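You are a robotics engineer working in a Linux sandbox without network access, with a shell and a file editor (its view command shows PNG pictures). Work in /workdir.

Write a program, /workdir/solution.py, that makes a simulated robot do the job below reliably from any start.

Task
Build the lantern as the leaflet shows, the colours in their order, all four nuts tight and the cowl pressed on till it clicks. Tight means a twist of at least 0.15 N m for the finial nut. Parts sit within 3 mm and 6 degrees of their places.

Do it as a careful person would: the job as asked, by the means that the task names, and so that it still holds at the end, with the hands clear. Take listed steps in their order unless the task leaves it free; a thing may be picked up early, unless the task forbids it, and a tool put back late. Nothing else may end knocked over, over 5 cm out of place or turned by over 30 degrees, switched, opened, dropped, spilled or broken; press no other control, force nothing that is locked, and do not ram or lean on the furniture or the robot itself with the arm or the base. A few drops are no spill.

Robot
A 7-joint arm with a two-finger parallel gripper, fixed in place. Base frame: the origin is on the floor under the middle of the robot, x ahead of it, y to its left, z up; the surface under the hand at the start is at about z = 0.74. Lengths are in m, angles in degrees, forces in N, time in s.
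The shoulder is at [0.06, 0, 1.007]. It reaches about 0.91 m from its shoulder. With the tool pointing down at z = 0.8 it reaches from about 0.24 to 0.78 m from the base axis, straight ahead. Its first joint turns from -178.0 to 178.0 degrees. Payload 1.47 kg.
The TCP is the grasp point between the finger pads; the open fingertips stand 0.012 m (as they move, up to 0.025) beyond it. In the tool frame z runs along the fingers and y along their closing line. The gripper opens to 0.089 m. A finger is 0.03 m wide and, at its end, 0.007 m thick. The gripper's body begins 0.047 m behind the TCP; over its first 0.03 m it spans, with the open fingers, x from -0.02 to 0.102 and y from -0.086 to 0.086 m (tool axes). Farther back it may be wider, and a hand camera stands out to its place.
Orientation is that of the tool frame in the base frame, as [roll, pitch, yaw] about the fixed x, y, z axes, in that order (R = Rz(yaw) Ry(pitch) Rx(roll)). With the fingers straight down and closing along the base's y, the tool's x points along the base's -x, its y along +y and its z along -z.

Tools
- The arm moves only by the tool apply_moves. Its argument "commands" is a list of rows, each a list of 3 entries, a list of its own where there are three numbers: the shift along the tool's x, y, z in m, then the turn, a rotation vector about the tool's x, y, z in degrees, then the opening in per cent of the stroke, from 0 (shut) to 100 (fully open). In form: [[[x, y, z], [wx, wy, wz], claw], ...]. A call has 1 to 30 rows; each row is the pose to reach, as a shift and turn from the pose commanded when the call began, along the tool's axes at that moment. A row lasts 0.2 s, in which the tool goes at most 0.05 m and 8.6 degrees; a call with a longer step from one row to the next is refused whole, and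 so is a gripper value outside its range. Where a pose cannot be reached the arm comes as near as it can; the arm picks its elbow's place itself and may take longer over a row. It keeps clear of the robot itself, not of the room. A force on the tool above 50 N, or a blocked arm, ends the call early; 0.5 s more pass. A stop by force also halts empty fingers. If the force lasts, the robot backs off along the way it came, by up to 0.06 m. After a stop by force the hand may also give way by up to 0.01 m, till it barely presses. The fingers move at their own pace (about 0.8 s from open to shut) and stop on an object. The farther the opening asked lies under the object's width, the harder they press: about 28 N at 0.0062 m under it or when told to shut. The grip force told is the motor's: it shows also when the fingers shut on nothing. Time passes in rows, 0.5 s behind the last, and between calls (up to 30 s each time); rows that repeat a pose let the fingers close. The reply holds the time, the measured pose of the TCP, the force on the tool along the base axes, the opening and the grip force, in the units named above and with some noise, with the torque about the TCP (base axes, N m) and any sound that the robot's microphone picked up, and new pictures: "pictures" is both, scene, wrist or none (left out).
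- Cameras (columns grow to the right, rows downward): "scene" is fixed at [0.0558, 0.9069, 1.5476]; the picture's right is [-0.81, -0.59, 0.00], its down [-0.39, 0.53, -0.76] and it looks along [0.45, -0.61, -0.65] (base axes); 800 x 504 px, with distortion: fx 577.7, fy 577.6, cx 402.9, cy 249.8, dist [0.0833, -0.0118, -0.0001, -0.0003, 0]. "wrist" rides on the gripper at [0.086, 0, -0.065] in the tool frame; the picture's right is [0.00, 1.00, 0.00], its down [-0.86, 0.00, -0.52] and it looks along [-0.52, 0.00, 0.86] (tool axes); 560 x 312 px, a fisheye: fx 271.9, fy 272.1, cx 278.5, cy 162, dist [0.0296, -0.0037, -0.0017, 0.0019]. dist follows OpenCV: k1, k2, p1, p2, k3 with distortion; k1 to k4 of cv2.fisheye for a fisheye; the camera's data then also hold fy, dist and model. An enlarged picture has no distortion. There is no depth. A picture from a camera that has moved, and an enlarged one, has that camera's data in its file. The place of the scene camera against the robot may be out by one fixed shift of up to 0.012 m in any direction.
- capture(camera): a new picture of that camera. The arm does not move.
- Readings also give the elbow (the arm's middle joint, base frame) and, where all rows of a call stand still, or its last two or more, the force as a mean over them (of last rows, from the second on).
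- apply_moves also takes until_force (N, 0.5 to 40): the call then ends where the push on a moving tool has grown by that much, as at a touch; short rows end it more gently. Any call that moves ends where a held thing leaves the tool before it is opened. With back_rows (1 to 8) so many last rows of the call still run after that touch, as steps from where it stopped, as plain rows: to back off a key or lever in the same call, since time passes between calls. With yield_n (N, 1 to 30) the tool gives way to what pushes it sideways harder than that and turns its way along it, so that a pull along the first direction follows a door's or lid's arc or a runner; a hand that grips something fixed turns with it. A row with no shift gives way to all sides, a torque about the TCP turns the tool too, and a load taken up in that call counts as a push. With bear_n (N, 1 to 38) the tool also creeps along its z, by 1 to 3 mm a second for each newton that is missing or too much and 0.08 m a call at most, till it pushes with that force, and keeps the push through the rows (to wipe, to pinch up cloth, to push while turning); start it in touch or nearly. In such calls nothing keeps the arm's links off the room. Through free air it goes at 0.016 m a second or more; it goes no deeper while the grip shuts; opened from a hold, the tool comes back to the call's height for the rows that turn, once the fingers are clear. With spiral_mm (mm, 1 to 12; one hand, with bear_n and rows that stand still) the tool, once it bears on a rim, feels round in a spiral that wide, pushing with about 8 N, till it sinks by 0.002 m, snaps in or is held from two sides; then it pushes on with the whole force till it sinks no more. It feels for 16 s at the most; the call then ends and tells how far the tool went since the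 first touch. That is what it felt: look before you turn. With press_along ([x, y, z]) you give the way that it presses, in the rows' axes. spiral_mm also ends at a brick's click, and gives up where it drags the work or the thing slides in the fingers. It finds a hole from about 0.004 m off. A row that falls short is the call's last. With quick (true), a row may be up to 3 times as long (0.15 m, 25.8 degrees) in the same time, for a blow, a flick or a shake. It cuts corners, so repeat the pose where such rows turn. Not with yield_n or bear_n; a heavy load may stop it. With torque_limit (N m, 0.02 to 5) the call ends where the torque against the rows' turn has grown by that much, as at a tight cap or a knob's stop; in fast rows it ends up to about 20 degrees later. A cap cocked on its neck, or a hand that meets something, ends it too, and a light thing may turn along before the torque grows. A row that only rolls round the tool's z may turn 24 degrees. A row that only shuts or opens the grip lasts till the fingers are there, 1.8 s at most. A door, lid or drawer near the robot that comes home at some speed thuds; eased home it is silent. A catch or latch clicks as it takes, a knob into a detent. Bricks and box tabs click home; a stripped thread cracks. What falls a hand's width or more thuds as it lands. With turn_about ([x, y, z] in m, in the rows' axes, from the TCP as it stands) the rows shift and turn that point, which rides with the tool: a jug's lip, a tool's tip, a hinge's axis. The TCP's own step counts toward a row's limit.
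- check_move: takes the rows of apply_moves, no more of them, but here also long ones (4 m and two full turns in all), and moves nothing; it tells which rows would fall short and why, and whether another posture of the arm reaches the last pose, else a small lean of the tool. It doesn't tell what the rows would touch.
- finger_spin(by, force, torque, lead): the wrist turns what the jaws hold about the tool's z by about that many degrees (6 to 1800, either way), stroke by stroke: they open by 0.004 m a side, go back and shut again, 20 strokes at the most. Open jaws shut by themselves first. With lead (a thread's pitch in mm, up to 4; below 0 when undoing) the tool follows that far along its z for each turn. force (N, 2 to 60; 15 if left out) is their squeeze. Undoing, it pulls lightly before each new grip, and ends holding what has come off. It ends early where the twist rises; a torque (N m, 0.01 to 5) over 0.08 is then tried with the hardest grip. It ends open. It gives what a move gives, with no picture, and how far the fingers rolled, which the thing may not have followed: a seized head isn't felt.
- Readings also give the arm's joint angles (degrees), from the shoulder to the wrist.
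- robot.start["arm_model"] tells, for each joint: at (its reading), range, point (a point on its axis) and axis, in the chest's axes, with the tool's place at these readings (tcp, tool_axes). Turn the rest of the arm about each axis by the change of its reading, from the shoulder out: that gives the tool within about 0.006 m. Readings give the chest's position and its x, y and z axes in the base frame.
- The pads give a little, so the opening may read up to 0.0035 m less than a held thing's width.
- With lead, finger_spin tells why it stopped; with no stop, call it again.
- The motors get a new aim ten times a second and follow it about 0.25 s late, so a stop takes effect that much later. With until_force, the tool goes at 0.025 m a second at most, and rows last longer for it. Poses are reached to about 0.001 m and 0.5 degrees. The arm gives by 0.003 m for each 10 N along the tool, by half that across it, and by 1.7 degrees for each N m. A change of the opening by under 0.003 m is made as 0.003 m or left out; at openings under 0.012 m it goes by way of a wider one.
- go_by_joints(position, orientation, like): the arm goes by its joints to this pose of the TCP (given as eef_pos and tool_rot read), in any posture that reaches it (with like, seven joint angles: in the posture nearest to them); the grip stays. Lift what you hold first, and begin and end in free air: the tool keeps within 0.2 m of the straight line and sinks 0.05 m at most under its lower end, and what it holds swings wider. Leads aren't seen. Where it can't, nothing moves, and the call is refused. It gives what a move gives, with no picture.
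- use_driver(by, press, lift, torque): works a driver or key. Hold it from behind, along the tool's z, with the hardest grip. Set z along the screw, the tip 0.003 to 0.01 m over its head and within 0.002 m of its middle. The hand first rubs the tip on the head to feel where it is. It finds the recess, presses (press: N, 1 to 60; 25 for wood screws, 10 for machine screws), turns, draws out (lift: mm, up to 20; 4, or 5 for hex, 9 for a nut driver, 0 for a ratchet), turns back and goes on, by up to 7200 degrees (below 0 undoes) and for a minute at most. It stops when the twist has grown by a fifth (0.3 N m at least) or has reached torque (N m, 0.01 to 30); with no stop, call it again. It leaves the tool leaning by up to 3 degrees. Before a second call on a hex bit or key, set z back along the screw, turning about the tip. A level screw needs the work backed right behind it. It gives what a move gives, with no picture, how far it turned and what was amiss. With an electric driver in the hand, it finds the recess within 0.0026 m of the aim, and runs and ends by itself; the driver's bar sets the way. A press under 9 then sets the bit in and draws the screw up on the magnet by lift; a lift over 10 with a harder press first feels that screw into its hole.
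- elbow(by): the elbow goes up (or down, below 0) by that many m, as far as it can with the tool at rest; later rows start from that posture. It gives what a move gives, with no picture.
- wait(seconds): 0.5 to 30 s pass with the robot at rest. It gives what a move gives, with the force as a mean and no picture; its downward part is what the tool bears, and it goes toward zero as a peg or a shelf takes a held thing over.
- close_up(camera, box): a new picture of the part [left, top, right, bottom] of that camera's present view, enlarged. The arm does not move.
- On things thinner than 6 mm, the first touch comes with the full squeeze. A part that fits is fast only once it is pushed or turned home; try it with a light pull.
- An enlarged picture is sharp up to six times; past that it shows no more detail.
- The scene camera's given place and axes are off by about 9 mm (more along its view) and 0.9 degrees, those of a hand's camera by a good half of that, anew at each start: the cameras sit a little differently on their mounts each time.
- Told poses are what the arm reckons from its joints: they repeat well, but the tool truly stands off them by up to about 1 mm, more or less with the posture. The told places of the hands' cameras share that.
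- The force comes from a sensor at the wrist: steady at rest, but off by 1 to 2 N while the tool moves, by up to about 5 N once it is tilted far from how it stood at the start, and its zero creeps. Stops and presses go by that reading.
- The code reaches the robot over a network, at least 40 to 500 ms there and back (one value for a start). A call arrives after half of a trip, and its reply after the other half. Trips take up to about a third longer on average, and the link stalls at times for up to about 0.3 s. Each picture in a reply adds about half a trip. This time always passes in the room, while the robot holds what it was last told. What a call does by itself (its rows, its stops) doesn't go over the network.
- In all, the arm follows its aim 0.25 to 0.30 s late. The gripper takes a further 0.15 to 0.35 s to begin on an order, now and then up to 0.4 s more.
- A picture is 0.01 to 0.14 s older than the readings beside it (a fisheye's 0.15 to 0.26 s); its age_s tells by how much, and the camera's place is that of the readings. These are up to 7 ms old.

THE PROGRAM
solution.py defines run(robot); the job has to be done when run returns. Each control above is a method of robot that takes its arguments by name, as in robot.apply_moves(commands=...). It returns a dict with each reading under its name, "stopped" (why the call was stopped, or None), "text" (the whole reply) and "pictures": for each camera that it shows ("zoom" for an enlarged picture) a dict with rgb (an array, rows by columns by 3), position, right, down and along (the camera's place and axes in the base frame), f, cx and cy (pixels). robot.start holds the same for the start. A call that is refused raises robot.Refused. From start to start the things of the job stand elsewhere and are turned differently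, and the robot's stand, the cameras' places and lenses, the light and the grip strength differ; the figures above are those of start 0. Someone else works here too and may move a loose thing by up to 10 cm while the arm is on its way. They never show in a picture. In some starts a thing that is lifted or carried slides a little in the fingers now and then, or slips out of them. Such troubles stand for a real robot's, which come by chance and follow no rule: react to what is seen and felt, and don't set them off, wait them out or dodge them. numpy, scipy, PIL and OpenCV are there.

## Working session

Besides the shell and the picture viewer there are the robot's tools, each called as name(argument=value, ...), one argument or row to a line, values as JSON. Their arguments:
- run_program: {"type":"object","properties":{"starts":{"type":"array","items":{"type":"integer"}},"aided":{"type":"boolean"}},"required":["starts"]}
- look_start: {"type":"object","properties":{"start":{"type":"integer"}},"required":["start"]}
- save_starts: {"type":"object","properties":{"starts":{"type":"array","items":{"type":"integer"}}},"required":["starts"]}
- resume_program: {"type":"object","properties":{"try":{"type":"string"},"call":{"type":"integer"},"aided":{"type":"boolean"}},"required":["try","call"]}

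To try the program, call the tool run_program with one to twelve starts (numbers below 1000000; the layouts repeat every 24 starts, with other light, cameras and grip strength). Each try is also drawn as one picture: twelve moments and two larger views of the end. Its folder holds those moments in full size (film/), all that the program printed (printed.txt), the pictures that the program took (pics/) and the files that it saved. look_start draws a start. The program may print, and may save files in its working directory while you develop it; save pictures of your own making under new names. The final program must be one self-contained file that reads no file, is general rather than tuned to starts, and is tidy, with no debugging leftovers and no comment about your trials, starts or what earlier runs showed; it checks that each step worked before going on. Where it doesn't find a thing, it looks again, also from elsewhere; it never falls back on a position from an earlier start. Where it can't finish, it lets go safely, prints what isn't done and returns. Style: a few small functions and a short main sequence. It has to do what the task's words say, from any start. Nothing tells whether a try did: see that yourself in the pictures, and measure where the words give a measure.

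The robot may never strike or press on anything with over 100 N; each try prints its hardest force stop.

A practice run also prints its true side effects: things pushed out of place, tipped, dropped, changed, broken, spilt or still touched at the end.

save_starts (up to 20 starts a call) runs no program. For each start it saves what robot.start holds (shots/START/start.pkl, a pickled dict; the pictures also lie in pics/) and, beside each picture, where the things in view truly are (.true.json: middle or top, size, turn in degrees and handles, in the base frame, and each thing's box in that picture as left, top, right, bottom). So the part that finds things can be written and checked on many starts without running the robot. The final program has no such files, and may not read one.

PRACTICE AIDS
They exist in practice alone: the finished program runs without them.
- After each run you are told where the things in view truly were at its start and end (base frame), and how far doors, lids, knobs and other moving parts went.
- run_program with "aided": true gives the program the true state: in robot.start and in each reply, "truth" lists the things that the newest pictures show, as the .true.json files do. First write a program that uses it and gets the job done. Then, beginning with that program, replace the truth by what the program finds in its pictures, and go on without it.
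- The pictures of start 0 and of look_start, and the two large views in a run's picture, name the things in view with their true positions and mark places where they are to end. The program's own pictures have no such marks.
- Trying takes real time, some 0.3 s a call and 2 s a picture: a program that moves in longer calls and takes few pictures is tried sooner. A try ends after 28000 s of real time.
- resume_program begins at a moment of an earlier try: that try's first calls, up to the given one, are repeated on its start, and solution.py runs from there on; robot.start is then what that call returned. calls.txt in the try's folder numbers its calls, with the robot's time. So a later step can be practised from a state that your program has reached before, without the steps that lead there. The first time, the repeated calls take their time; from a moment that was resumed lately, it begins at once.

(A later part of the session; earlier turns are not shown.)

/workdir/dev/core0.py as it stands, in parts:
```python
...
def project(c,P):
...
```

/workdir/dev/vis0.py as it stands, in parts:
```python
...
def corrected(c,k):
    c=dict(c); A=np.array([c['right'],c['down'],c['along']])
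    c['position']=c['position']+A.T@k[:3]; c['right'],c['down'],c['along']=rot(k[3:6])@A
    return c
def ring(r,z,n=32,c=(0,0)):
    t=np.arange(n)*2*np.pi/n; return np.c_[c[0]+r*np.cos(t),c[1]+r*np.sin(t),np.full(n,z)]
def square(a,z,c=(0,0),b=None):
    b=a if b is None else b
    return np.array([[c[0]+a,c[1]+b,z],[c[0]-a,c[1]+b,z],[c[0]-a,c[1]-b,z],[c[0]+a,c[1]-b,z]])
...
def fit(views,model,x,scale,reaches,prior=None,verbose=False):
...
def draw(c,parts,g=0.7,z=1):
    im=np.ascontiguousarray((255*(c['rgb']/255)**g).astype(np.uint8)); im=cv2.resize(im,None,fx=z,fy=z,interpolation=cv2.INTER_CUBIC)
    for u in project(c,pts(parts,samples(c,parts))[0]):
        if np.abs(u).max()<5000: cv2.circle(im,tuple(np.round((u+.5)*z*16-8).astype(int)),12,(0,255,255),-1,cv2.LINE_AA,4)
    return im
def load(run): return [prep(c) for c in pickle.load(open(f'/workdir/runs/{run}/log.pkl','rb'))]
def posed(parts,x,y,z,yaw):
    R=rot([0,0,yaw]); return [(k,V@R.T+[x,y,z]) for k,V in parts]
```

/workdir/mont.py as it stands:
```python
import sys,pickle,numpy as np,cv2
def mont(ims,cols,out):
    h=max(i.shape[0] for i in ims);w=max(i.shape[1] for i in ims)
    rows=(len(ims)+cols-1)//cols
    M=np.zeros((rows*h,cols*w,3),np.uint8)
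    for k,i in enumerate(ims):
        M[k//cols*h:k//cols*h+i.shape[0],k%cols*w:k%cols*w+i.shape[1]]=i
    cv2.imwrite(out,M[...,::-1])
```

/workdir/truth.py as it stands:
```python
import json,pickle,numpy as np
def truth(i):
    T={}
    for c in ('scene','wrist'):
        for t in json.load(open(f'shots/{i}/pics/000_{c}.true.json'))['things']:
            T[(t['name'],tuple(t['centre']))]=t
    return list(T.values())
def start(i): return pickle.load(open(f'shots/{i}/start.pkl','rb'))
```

View /workdir/v/m1.png

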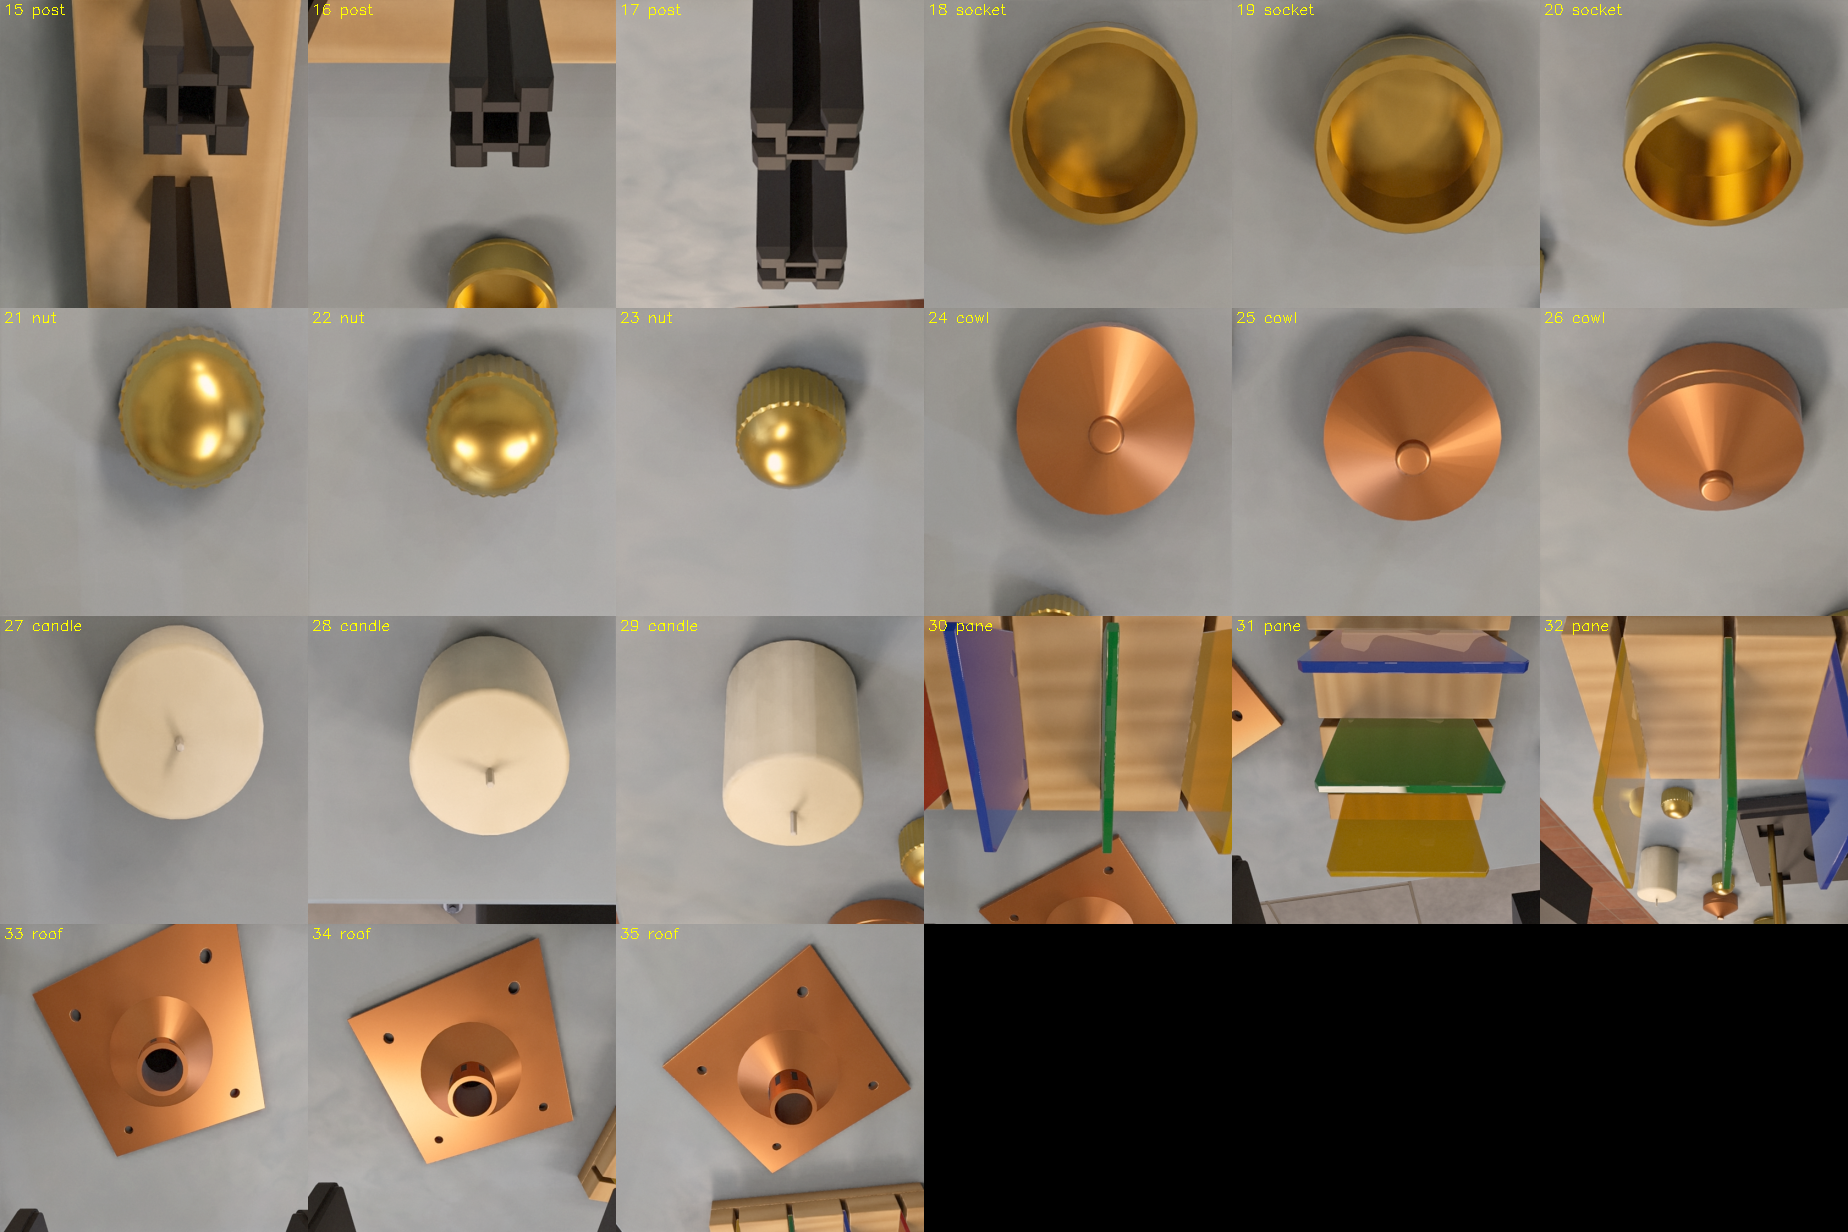

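```bash
cd /workdir; cat > dev/m3.py <<'E'
from vis0 import *
import sys; sys.path.insert(0,'/workdir')
from mont import mont
np.set_printoptions(precision=2,suppress=True,linewidth=200)
C=load('007_start6'); k=np.load('x2.npy')[:6]
C=[corrected(c,k) for c in C]
ims=[]
def do(name,views,shape,pose,d0):
    def model(x,v): return v,posed(shape(x[3:]),x[0],x[1],0.74,x[2])
    x=np.r_[pose,np.array(d0)*1e-3]; s=np.full(len(x),1e-9); s[:2]=1e-3; s[2]=1e-2
    x=fit(views,model,x,s,[15,10,6]); s[3:]=5e-4
    x=fit(views,model,x,s,[8,6,4,3,2]); print(name,x[:2]*1e3,np.degrees(x[2]),x[3:]*1e3)
    ims.extend(draw(*model(x,v)) for v in views[1:])
H=lambda *L:('hull',np.vstack(L))
do('socket r z ri rb zb',C[18:21],lambda d:[H(ring(d[0],d[1]),ring(d[3],d[4])),('loop',ring(d[2],d[1]))],[.425,-.143,0],[22.5,20,19,22.5,1])
do('nut r z r2 z2',C[21:24],lambda d:[H(ring(d[0],d[1]),ring(d[0],d[4]),ring(d[2],d[3]),ring(.003,.0187))],[.362,-.201,0],[12.3,10,9,15.5,0])
do('cowl r z rb kr kz',C[24:27],lambda d:[H(ring(d[0],d[1]),ring(d[2],0)),('loop',ring(d[3],d[4]))],[.375,-.041,0],[21,15,20,4,26])
do('candle r z r2 z2',C[27:30],lambda d:[H(ring(d[0],d[1]),ring(d[0],d[4]),ring(d[2],d[3]))],[.338,.088,0],[18.5,45,17.5,47,1])
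do('post',C[15:18],lambda d:[('hull_open',np.vstack([square(d[0],.03),square(d[0],d[1]),square(d[2],d[3])])),('loop',square(d[4],d[5]))],[.571,-.158,np.radians(-98)],[10,128,9,130,3.5,130])
do('pane',C[30:33],lambda d:[('hull_open',np.vstack([square(d[0],.03,b=d[4]),square(d[0],d[1],b=d[4]),square(d[2],d[3],b=d[4])]))],[.441,.299,np.radians(-101)],[41.5,110,39.5,112,2])
do('roof a t s hr cr ro ri z',C[33:36],lambda d:[H(square(d[0],d[1]),square(d[0],0))]+[('loop',ring(d[3],d[1],16,c[:2])) for c in square(d[2],0)]+[('loop',ring(d[4],d[1])),('loop',ring(d[5],d[7])),('loop',ring(d[6],d[7]))],[.488,.477,np.radians(-69)],[70,4,48,3.7,35,15,12,52])
mont([cv2.resize(i,None,fx=.65,fy=.65,interpolation=cv2.INTER_AREA) for i in ims],5,'/workdir/v/m1.png')
E
cd dev; time python3 m3.py
```

```text
socket r z ri rb zb [ 424.1  -143.47] -0.9711584838048924 [22.29 20.98 19.4  22.12  0.41]
nut r z r2 z2 [ 360.79 -201.39] 5.149053760564248 [12.39 11.92 11.21 14.22  1.2 ]
cowl r z rb kr kz [374.31 -41.99] 2.1156120710664927 [21.   14.76 19.84  4.06 25.5 ]
candle r z r2 z2 [338.15  86.58] -5.227018897898984 [18.4  44.62 17.87 45.42  3.33]
post [ 569.84 -158.74] -98.41907196653634 [ 10.   128.85  10.02 129.11   3.41 131.03]
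pane [441.03 297.59] -101.6780143400255 [ 41.25 111.2   41.05 112.19   2.  ]
roof a t s hr cr ro ri z [488.   475.15] -69.66714760305337 [69.9   6.16 48.05  3.78 34.96 12.83 12.83 52.57]
real	0m2.794s
user	0m3.301s
sys	0m0.256s
```

View /workdir/v/m1.png

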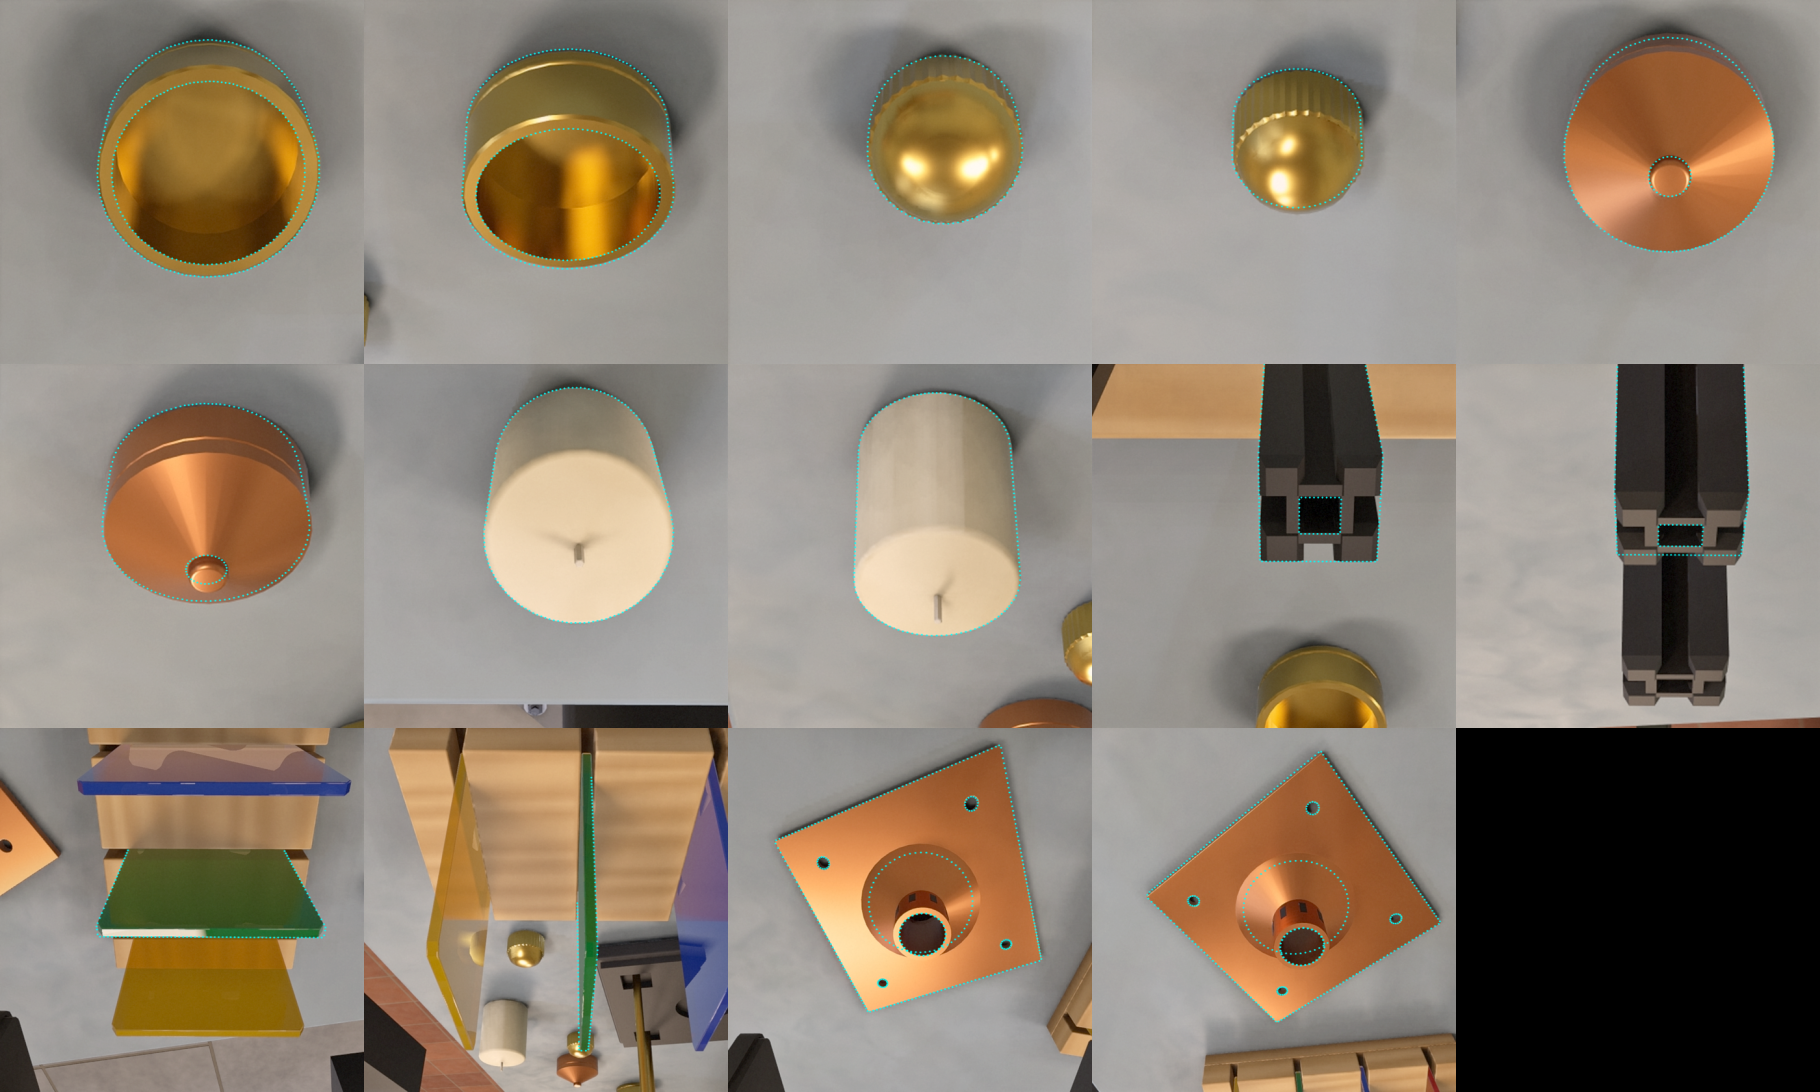

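```bash
cd /workdir; cat > dev/m4.py <<'E'
import sys; sys.path.insert(0,'/workdir')
from vis0 import *
from mont import mont
import os; os.chdir('/workdir')
from truth import *
np.set_printoptions(precision=2,suppress=True,linewidth=200)
import json
rows={}
for i in range(40):
    s=start(i)
    for cam in ('scene','wrist'):
        c=s['pictures'][cam]; L=np.log(cv2.GaussianBlur(c['rgb'].astype(np.float32),(0,0),.7)+8)
        T=truth(i); mid=np.mean([t['centre'] for t in T],0)
        g=np.mgrid[-.2:.2:.01,-.2:.2:.01].reshape(2,-1).T+mid[:2]
        uv=project(c,np.c_[g,np.full(len(g),.74)]).round().astype(int); h,w=L.shape[:2]
        ok=(uv>=0).all(1)&(uv[:,0]<w)&(uv[:,1]<h); ref=np.median(L[uv[ok,1],uv[ok,0]],0)
        rows.setdefault((cam,'table abs'),[]).append([ref[1],ref[0]-ref[1],ref[2]-ref[1]])
        for t in json.load(open(f'shots/{i}/pics/000_{cam}.true.json'))['things']:
            if 'box' not in t: continue
            l,tp,r,b=t['box']; u,v=(l+r)//2,(tp+b)//2; a,d=max(1,(r-l)//4),max(1,(b-tp)//4)
            m=L[v-d:v+d+1,u-a:u+a+1].reshape(-1,3)-ref
            if len(m): rows.setdefault((cam,t['name']),[]).append(np.median(np.c_[m[:,1],m[:,0]-m[:,1],m[:,2]-m[:,1]],0))
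for k in sorted(rows):
    a=np.array(rows[k]); print(k,len(a),'L',np.percentile(a[:,0],[8,50,92]),'RG',np.percentile(a[:,1],[8,50,92]),'BG',np.percentile(a[:,2],[8,50,92]))
E
cd dev; python3 m4.py; cat > m5.py <<'E'
from vis0 import *
import sys; sys.path.insert(0,'/workdir')
from mont import mont
A=load('004_start6')
def box(x0,x1,y0,y1,z0,z1): return np.array([[x,y,z] for x in(x0,x1) for y in(y0,y1) for z in(z0,z1)])*1e-3
H=[box(-15,15,44,52,-12,12),box(-15,15,44,60,-30,-12),box(-18,18,0,80,-75,-30),box(-22,22,-48,48,-80,-47),box(-33,33,-50,50,-125,-80),box(-40,40,-40,40,-160,-125),box(-62,-30,-20,20,-128,-84),box(72,108,-15,15,-92,-56),box(35,80,-6,6,-125,-80)]
ims=[]
for i in (3,7,11,15,19,23):
    c=A[i]; parts=[('hull',(b@c['R'].T+c['p'])) for b in H]
    # the finger tip fixes the picture's offset
    ims.append((c,parts))
off=np.array([0.0,0,0])
B=np.array([[.4993+a*.048,.0988+b*.048,.875] for a in(-1,1) for b in (-1,1)])
print(project(A[3],B))
mont([draw(c,p,1)[:,150:650] for c,p in ims],3,'/workdir/v/m1.png')
E
python3 m5.py
```

```text
('scene', 'blue pane') 40 L [-1.05 -0.77 -0.31] RG [-0.09  0.17  0.28] BG [0.08 0.55 0.82]
('scene', 'candle socket') 40 L [-0.86 -0.59 -0.43] RG [0.39 0.51 0.56] BG [-1.68 -1.44 -1.07]
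('scene', 'chimney cowl') 40 L [-0.72 -0.33 -0.18] RG [0.57 0.6  0.65] BG [-0.68 -0.66 -0.63]
('scene', 'corner post') 160 L [-1.75 -1.56 -1.35] RG [0.04 0.09 0.13] BG [-0.07 -0.01  0.02]
('scene', 'finial nut') 160 L [-0.35 -0.16  0.02] RG [0.18 0.23 0.28] BG [-0.86 -0.75 -0.64]
('scene', 'green pane') 40 L [-0.46 -0.3  -0.13] RG [-0.51 -0.19  0.11] BG [-0.96 -0.74 -0.51]
('scene', 'lantern roof') 40 L [-0.88 -0.78 -0.65] RG [0.63 0.68 0.71] BG [-0.72 -0.69 -0.63]
('scene', 'red pane') 40 L [-1.41 -1.09 -0.48] RG [0.61 1.01 1.34] BG [-0.55 -0.46 -0.08]
('scene', 'table abs') 40 L [4.69 4.85 4.94] RG [-0.07 -0.02  0.02] BG [-0.02  0.01  0.06]
('scene', 'votive candle') 39 L [0.15 0.35 0.6 ] RG [0.07 0.11 0.14] BG [-0.23 -0.18 -0.15]
('scene', 'yellow pane') 40 L [-0.24 -0.07  0.07] RG [0.28 0.34 0.41] BG [-1.1  -0.81 -0.61]
('wrist', 'blue pane') 37 L [-1.22 -1.   -0.33] RG [-0.44 -0.06  0.19] BG [-0.42  0.82  1.05]
('wrist', 'candle socket') 36 L [-0.88 -0.67 -0.48] RG [0.34 0.48 0.53] BG [-1.54 -1.37 -0.86]
('wrist', 'chimney cowl') 40 L [-0.75 -0.44 -0.07] RG [0.46 0.61 0.65] BG [-0.67 -0.64 -0.55]
('wrist', 'corner post') 137 L [-1.54 -1.37 -1.13] RG [0.   0.06 0.11] BG [-0.04  0.    0.04]
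('wrist', 'finial nut') 145 L [-0.33 -0.18  0.05] RG [0.2  0.24 0.28] BG [-0.86 -0.76 -0.59]
('wrist', 'green pane') 37 L [-0.58 -0.39 -0.07] RG [-0.82 -0.39  0.27] BG [-1.05 -0.88 -0.49]
('wrist', 'lantern roof') 33 L [-1.2  -0.79 -0.54] RG [0.19 0.66 0.7 ] BG [-0.71 -0.65 -0.1 ]
('wrist', 'red pane') 36 L [-1.69 -1.37 -0.87] RG [0.   1.33 1.73] BG [-0.41 -0.08  0.95]
('wrist', 'table abs') 40 L [4.69 4.84 4.99] RG [-0.08 -0.03  0.  ] BG [-0.04  0.    0.04]
('wrist', 'votive candle') 36 L [0.03 0.34 0.53] RG [0.07 0.1  0.12] BG [-0.2  -0.17 -0.11]
('wrist', 'yellow pane') 37 L [-0.28 -0.12  0.08] RG [0.31 0.36 0.43] BG [-1.49 -0.95 -0.51]
[[402.8947407  456.86703171]
 [305.6895153  499.33170186]
 [314.30934208 403.65620119]
 [219.19268267 441.1266609 ]]
```

View /workdir/v/m1.png

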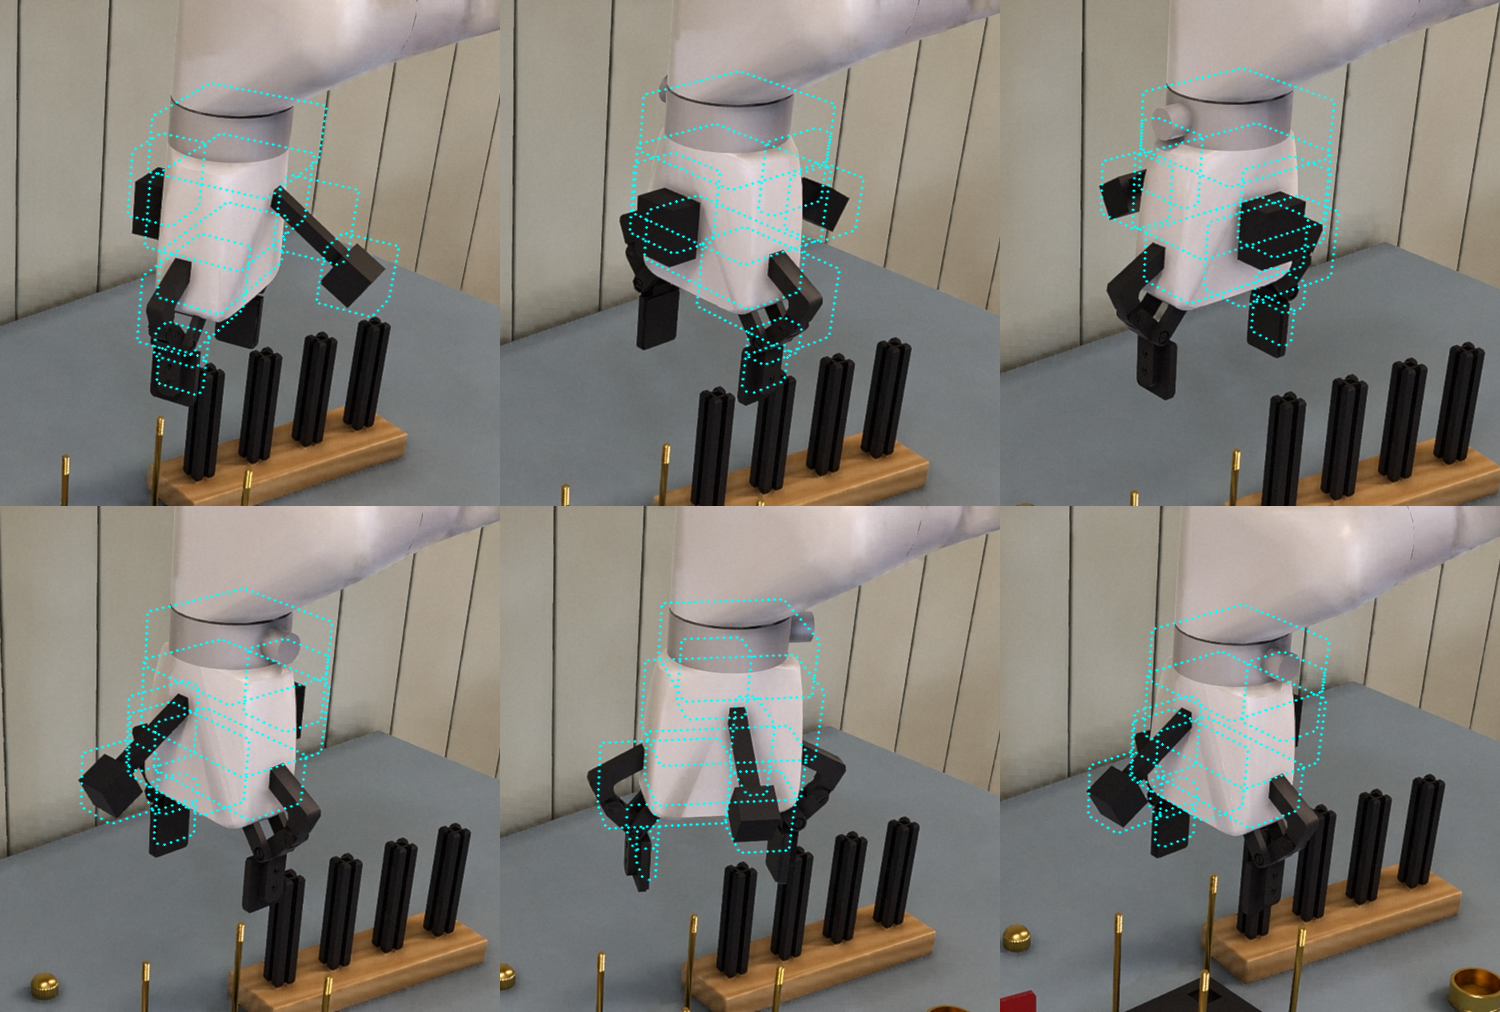

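```bash
cd /workdir; python3 -c "
from truth import *
import cv2
for i in (0,1,2,6):
    s=start(i); c=s['pictures']['scene']['rgb']; w=s['pictures']['wrist']['rgb']
    print(c.dtype,c[450,150],c[480,380],c[150,590], w[100,190],w[60,420], cv2.imread(f'shots/{i}/pics/000_scene.png')[450,150])
"
```

```text
uint8 [112 124 137] [129 145 161] [152 164 175] [128 141 149] [129 143 153] [137 124 112]
uint8 [117 127 132] [134 146 154] [24 22 16] [87 48 35] [95 89 80] [132 127 117]
uint8 [191 176 159] [121 111 103] [163 159 145] [113 123 140] [89 81 77] [159 176 191]
uint8 [117 121 123] [129 135 139] [112 116 117] [144 141 138] [107 102  93] [123 121 117]
```

```bash
cd /workdir; python3 -c "
from truth import *
az=lambda p:np.degrees(np.arctan2(p[1],p[0]-.06)); r=lambda p:np.hypot(p[0]-.06,p[1])
for i in list(range(24))+[30,37]:
    s=start(i); c=s['pictures']['scene']; A=c['position']+c['along']*(.74-c['position'][2])/c['along'][2]
    T=truth(i); a=[az(t['centre']) for t in T]; g=lambda n:[t for t in T if n in t['name']]
    red=g('red')[0]; y=np.radians(red['yaw']); nrm=abs(np.dot([-np.sin(y),np.cos(y)],np.array(red['centre'][:2])-[.06,0]))
    print(i,'aim %.0f r%.2f hand %.0f things %.0f..%.0f rmin %.2f'%(az(A),r(A),az(s['eef_pos']),min(a)-az(A),max(a)-az(A),min(r(t['centre']) for t in T)),' '.join('%s %.2f'%(n,max(r(t['centre']) for t in g(n))) for n in ('post','pane','roof','nut','socket','votive','cowl')),'rednormal %.2f'%nrm, 'q7',s['joint angles'][6], 'elbow z',s['elbow'][2])
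"
```

```text
0 aim 15 r0.57 hand 28 things -46..31 rmin 0.34 post 0.73 pane 0.68 roof 0.75 nut 0.53 socket 0.47 votive 0.37 cowl 0.38 rednormal 0.63 q7 -138.2 elbow z 1.2918
1 aim 31 r0.53 hand 66 things -47..30 rmin 0.39 post 0.55 pane 0.68 roof 0.83 nut 0.70 socket 0.63 votive 0.51 cowl 0.39 rednormal 0.47 q7 -114.1 elbow z 1.2892
2 aim 23 r0.62 hand 61 things -44..24 rmin 0.36 post 0.57 pane 0.66 roof 0.85 nut 0.69 socket 0.43 votive 0.36 cowl 0.43 rednormal 0.59 q7 -118.4 elbow z 1.2982
3 aim 25 r0.44 hand 50 things -64..24 rmin 0.28 post 0.58 pane 0.56 roof 0.79 nut 0.47 socket 0.62 votive 0.50 cowl 0.40 rednormal 0.51 q7 -129.8 elbow z 1.3021
4 aim 9 r0.53 hand 41 things -49..30 rmin 0.39 post 0.73 pane 0.59 roof 0.73 nut 0.58 socket 0.70 votive 0.47 cowl 0.56 rednormal 0.45 q7 -138.7 elbow z 1.299
5 aim 40 r0.57 hand 49 things -65..20 rmin 0.34 post 0.61 pane 0.73 roof 0.81 nut 0.53 socket 0.42 votive 0.64 cowl 0.50 rednormal 0.62 q7 -131.7 elbow z 1.2911
6 aim 14 r0.64 hand -26 things -47..34 rmin 0.29 post 0.55 pane 0.55 roof 0.64 nut 0.68 socket 0.39 votive 0.29 cowl 0.32 rednormal 0.42 q7 150.8 elbow z 1.3032
7 aim 19 r0.57 hand 26 things -35..33 rmin 0.37 post 0.60 pane 0.61 roof 0.78 nut 0.73 socket 0.43 votive 0.72 cowl 0.42 rednormal 0.40 q7 -138.5 elbow z 1.2829
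8 aim 24 r0.59 hand 31 things -45..32 rmin 0.38 post 0.61 pane 0.69 roof 0.78 nut 0.72 socket 0.38 votive 0.42 cowl 0.46 rednormal 0.64 q7 -143.6 elbow z 1.302
9 aim 2 r0.48 hand 14 things -27..38 rmin 0.34 post 0.58 pane 0.63 roof 0.73 nut 0.69 socket 0.34 votive 0.67 cowl 0.37 rednormal 0.55 q7 -139.9 elbow z 1.2618
10 aim 26 r0.60 hand 5 things -43..31 rmin 0.37 post 0.61 pane 0.70 roof 0.76 nut 0.75 socket 0.37 votive 0.51 cowl 0.45 rednormal 0.60 q7 -140.7 elbow z 1.2281
11 aim 15 r0.51 hand 55 things -43..34 rmin 0.34 post 0.64 pane 0.70 roof 0.79 nut 0.63 socket 0.39 votive 0.40 cowl 0.61 rednormal 0.58 q7 -125.1 elbow z 1.3041
12 aim 20 r0.69 hand 45 things -43..27 rmin 0.48 post 0.73 pane 0.75 roof 0.81 nut 0.70 socket 0.48 votive 0.56 cowl 0.57 rednormal 0.64 q7 -135.4 elbow z 1.3031
13 aim 30 r0.50 hand 59 things -39..21 rmin 0.23 post 0.66 pane 0.65 roof 0.81 nut 0.61 socket 0.44 votive 0.23 cowl 0.31 rednormal 0.56 q7 -121.3 elbow z 1.3031
14 aim 30 r0.53 hand -4 things -48..27 rmin 0.35 post 0.64 pane 0.64 roof 0.78 nut 0.57 socket 0.41 votive 0.35 cowl 0.37 rednormal 0.49 q7 -144.7 elbow z 1.198
15 aim 21 r0.57 hand 16 things -48..29 rmin 0.35 post 0.59 pane 0.77 roof 0.79 nut 0.74 socket 0.35 votive 0.54 cowl 0.41 rednormal 0.69 q7 -136.1 elbow z 1.2559
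16 aim 16 r0.55 hand -5 things -62..33 rmin 0.40 post 0.67 pane 0.71 roof 0.69 nut 0.77 socket 0.66 votive 0.51 cowl 0.52 rednormal 0.57 q7 -147.4 elbow z 1.2109
17 aim 32 r0.52 hand 22 things -59..23 rmin 0.35 post 0.64 pane 0.65 roof 0.83 nut 0.70 socket 0.35 votive 0.41 cowl 0.49 rednormal 0.53 q7 -136.2 elbow z 1.2601
18 aim 25 r0.61 hand -2 things -60..23 rmin 0.37 post 0.60 pane 0.76 roof 0.80 nut 0.70 socket 0.38 votive 0.46 cowl 0.41 rednormal 0.56 q7 133.7 elbow z 1.166
19 aim 25 r0.53 hand -22 things -45..30 rmin 0.25 post 0.57 pane 0.67 roof 0.76 nut 0.66 socket 0.41 votive 0.36 cowl 0.41 rednormal 0.59 q7 157.8 elbow z 1.2992
20 aim 7 r0.58 hand 10 things -49..35 rmin 0.41 post 0.62 pane 0.70 roof 0.78 nut 0.70 socket 0.77 votive 0.41 cowl 0.51 rednormal 0.65 q7 -141.6 elbow z 1.2551
21 aim 78 r0.57 hand 119 things -42..40 rmin 0.40 post 0.79 pane 0.65 roof 0.58 nut 0.81 socket 0.72 votive 0.59 cowl 0.40 rednormal 0.63 q7 -61.1 elbow z 1.3041
22 aim 19 r0.54 hand 27 things -48..22 rmin 0.38 post 0.73 pane 0.71 roof 0.83 nut 0.61 socket 0.38 votive 0.43 cowl 0.61 rednormal 0.55 q7 -140.5 elbow z 1.2821
23 aim 21 r0.62 hand 38 things -49..32 rmin 0.32 post 0.63 pane 0.71 roof 0.65 nut 0.61 socket 0.32 votive 0.33 cowl 0.49 rednormal 0.66 q7 -141.5 elbow z 1.2989
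30 aim 28 r0.50 hand 37 things -61..20 rmin 0.29 post 0.55 pane 0.55 roof 0.64 nut 0.68 socket 0.39 votive 0.29 cowl 0.32 rednormal 0.42 q7 -142.9 elbow z 1.298
37 aim 24 r0.51 hand -24 things -33..27 rmin 0.23 post 0.66 pane 0.65 roof 0.81 nut 0.61 socket 0.44 votive 0.23 cowl 0.31 rednormal 0.56 q7 152.9 elbow z 1.3039
```

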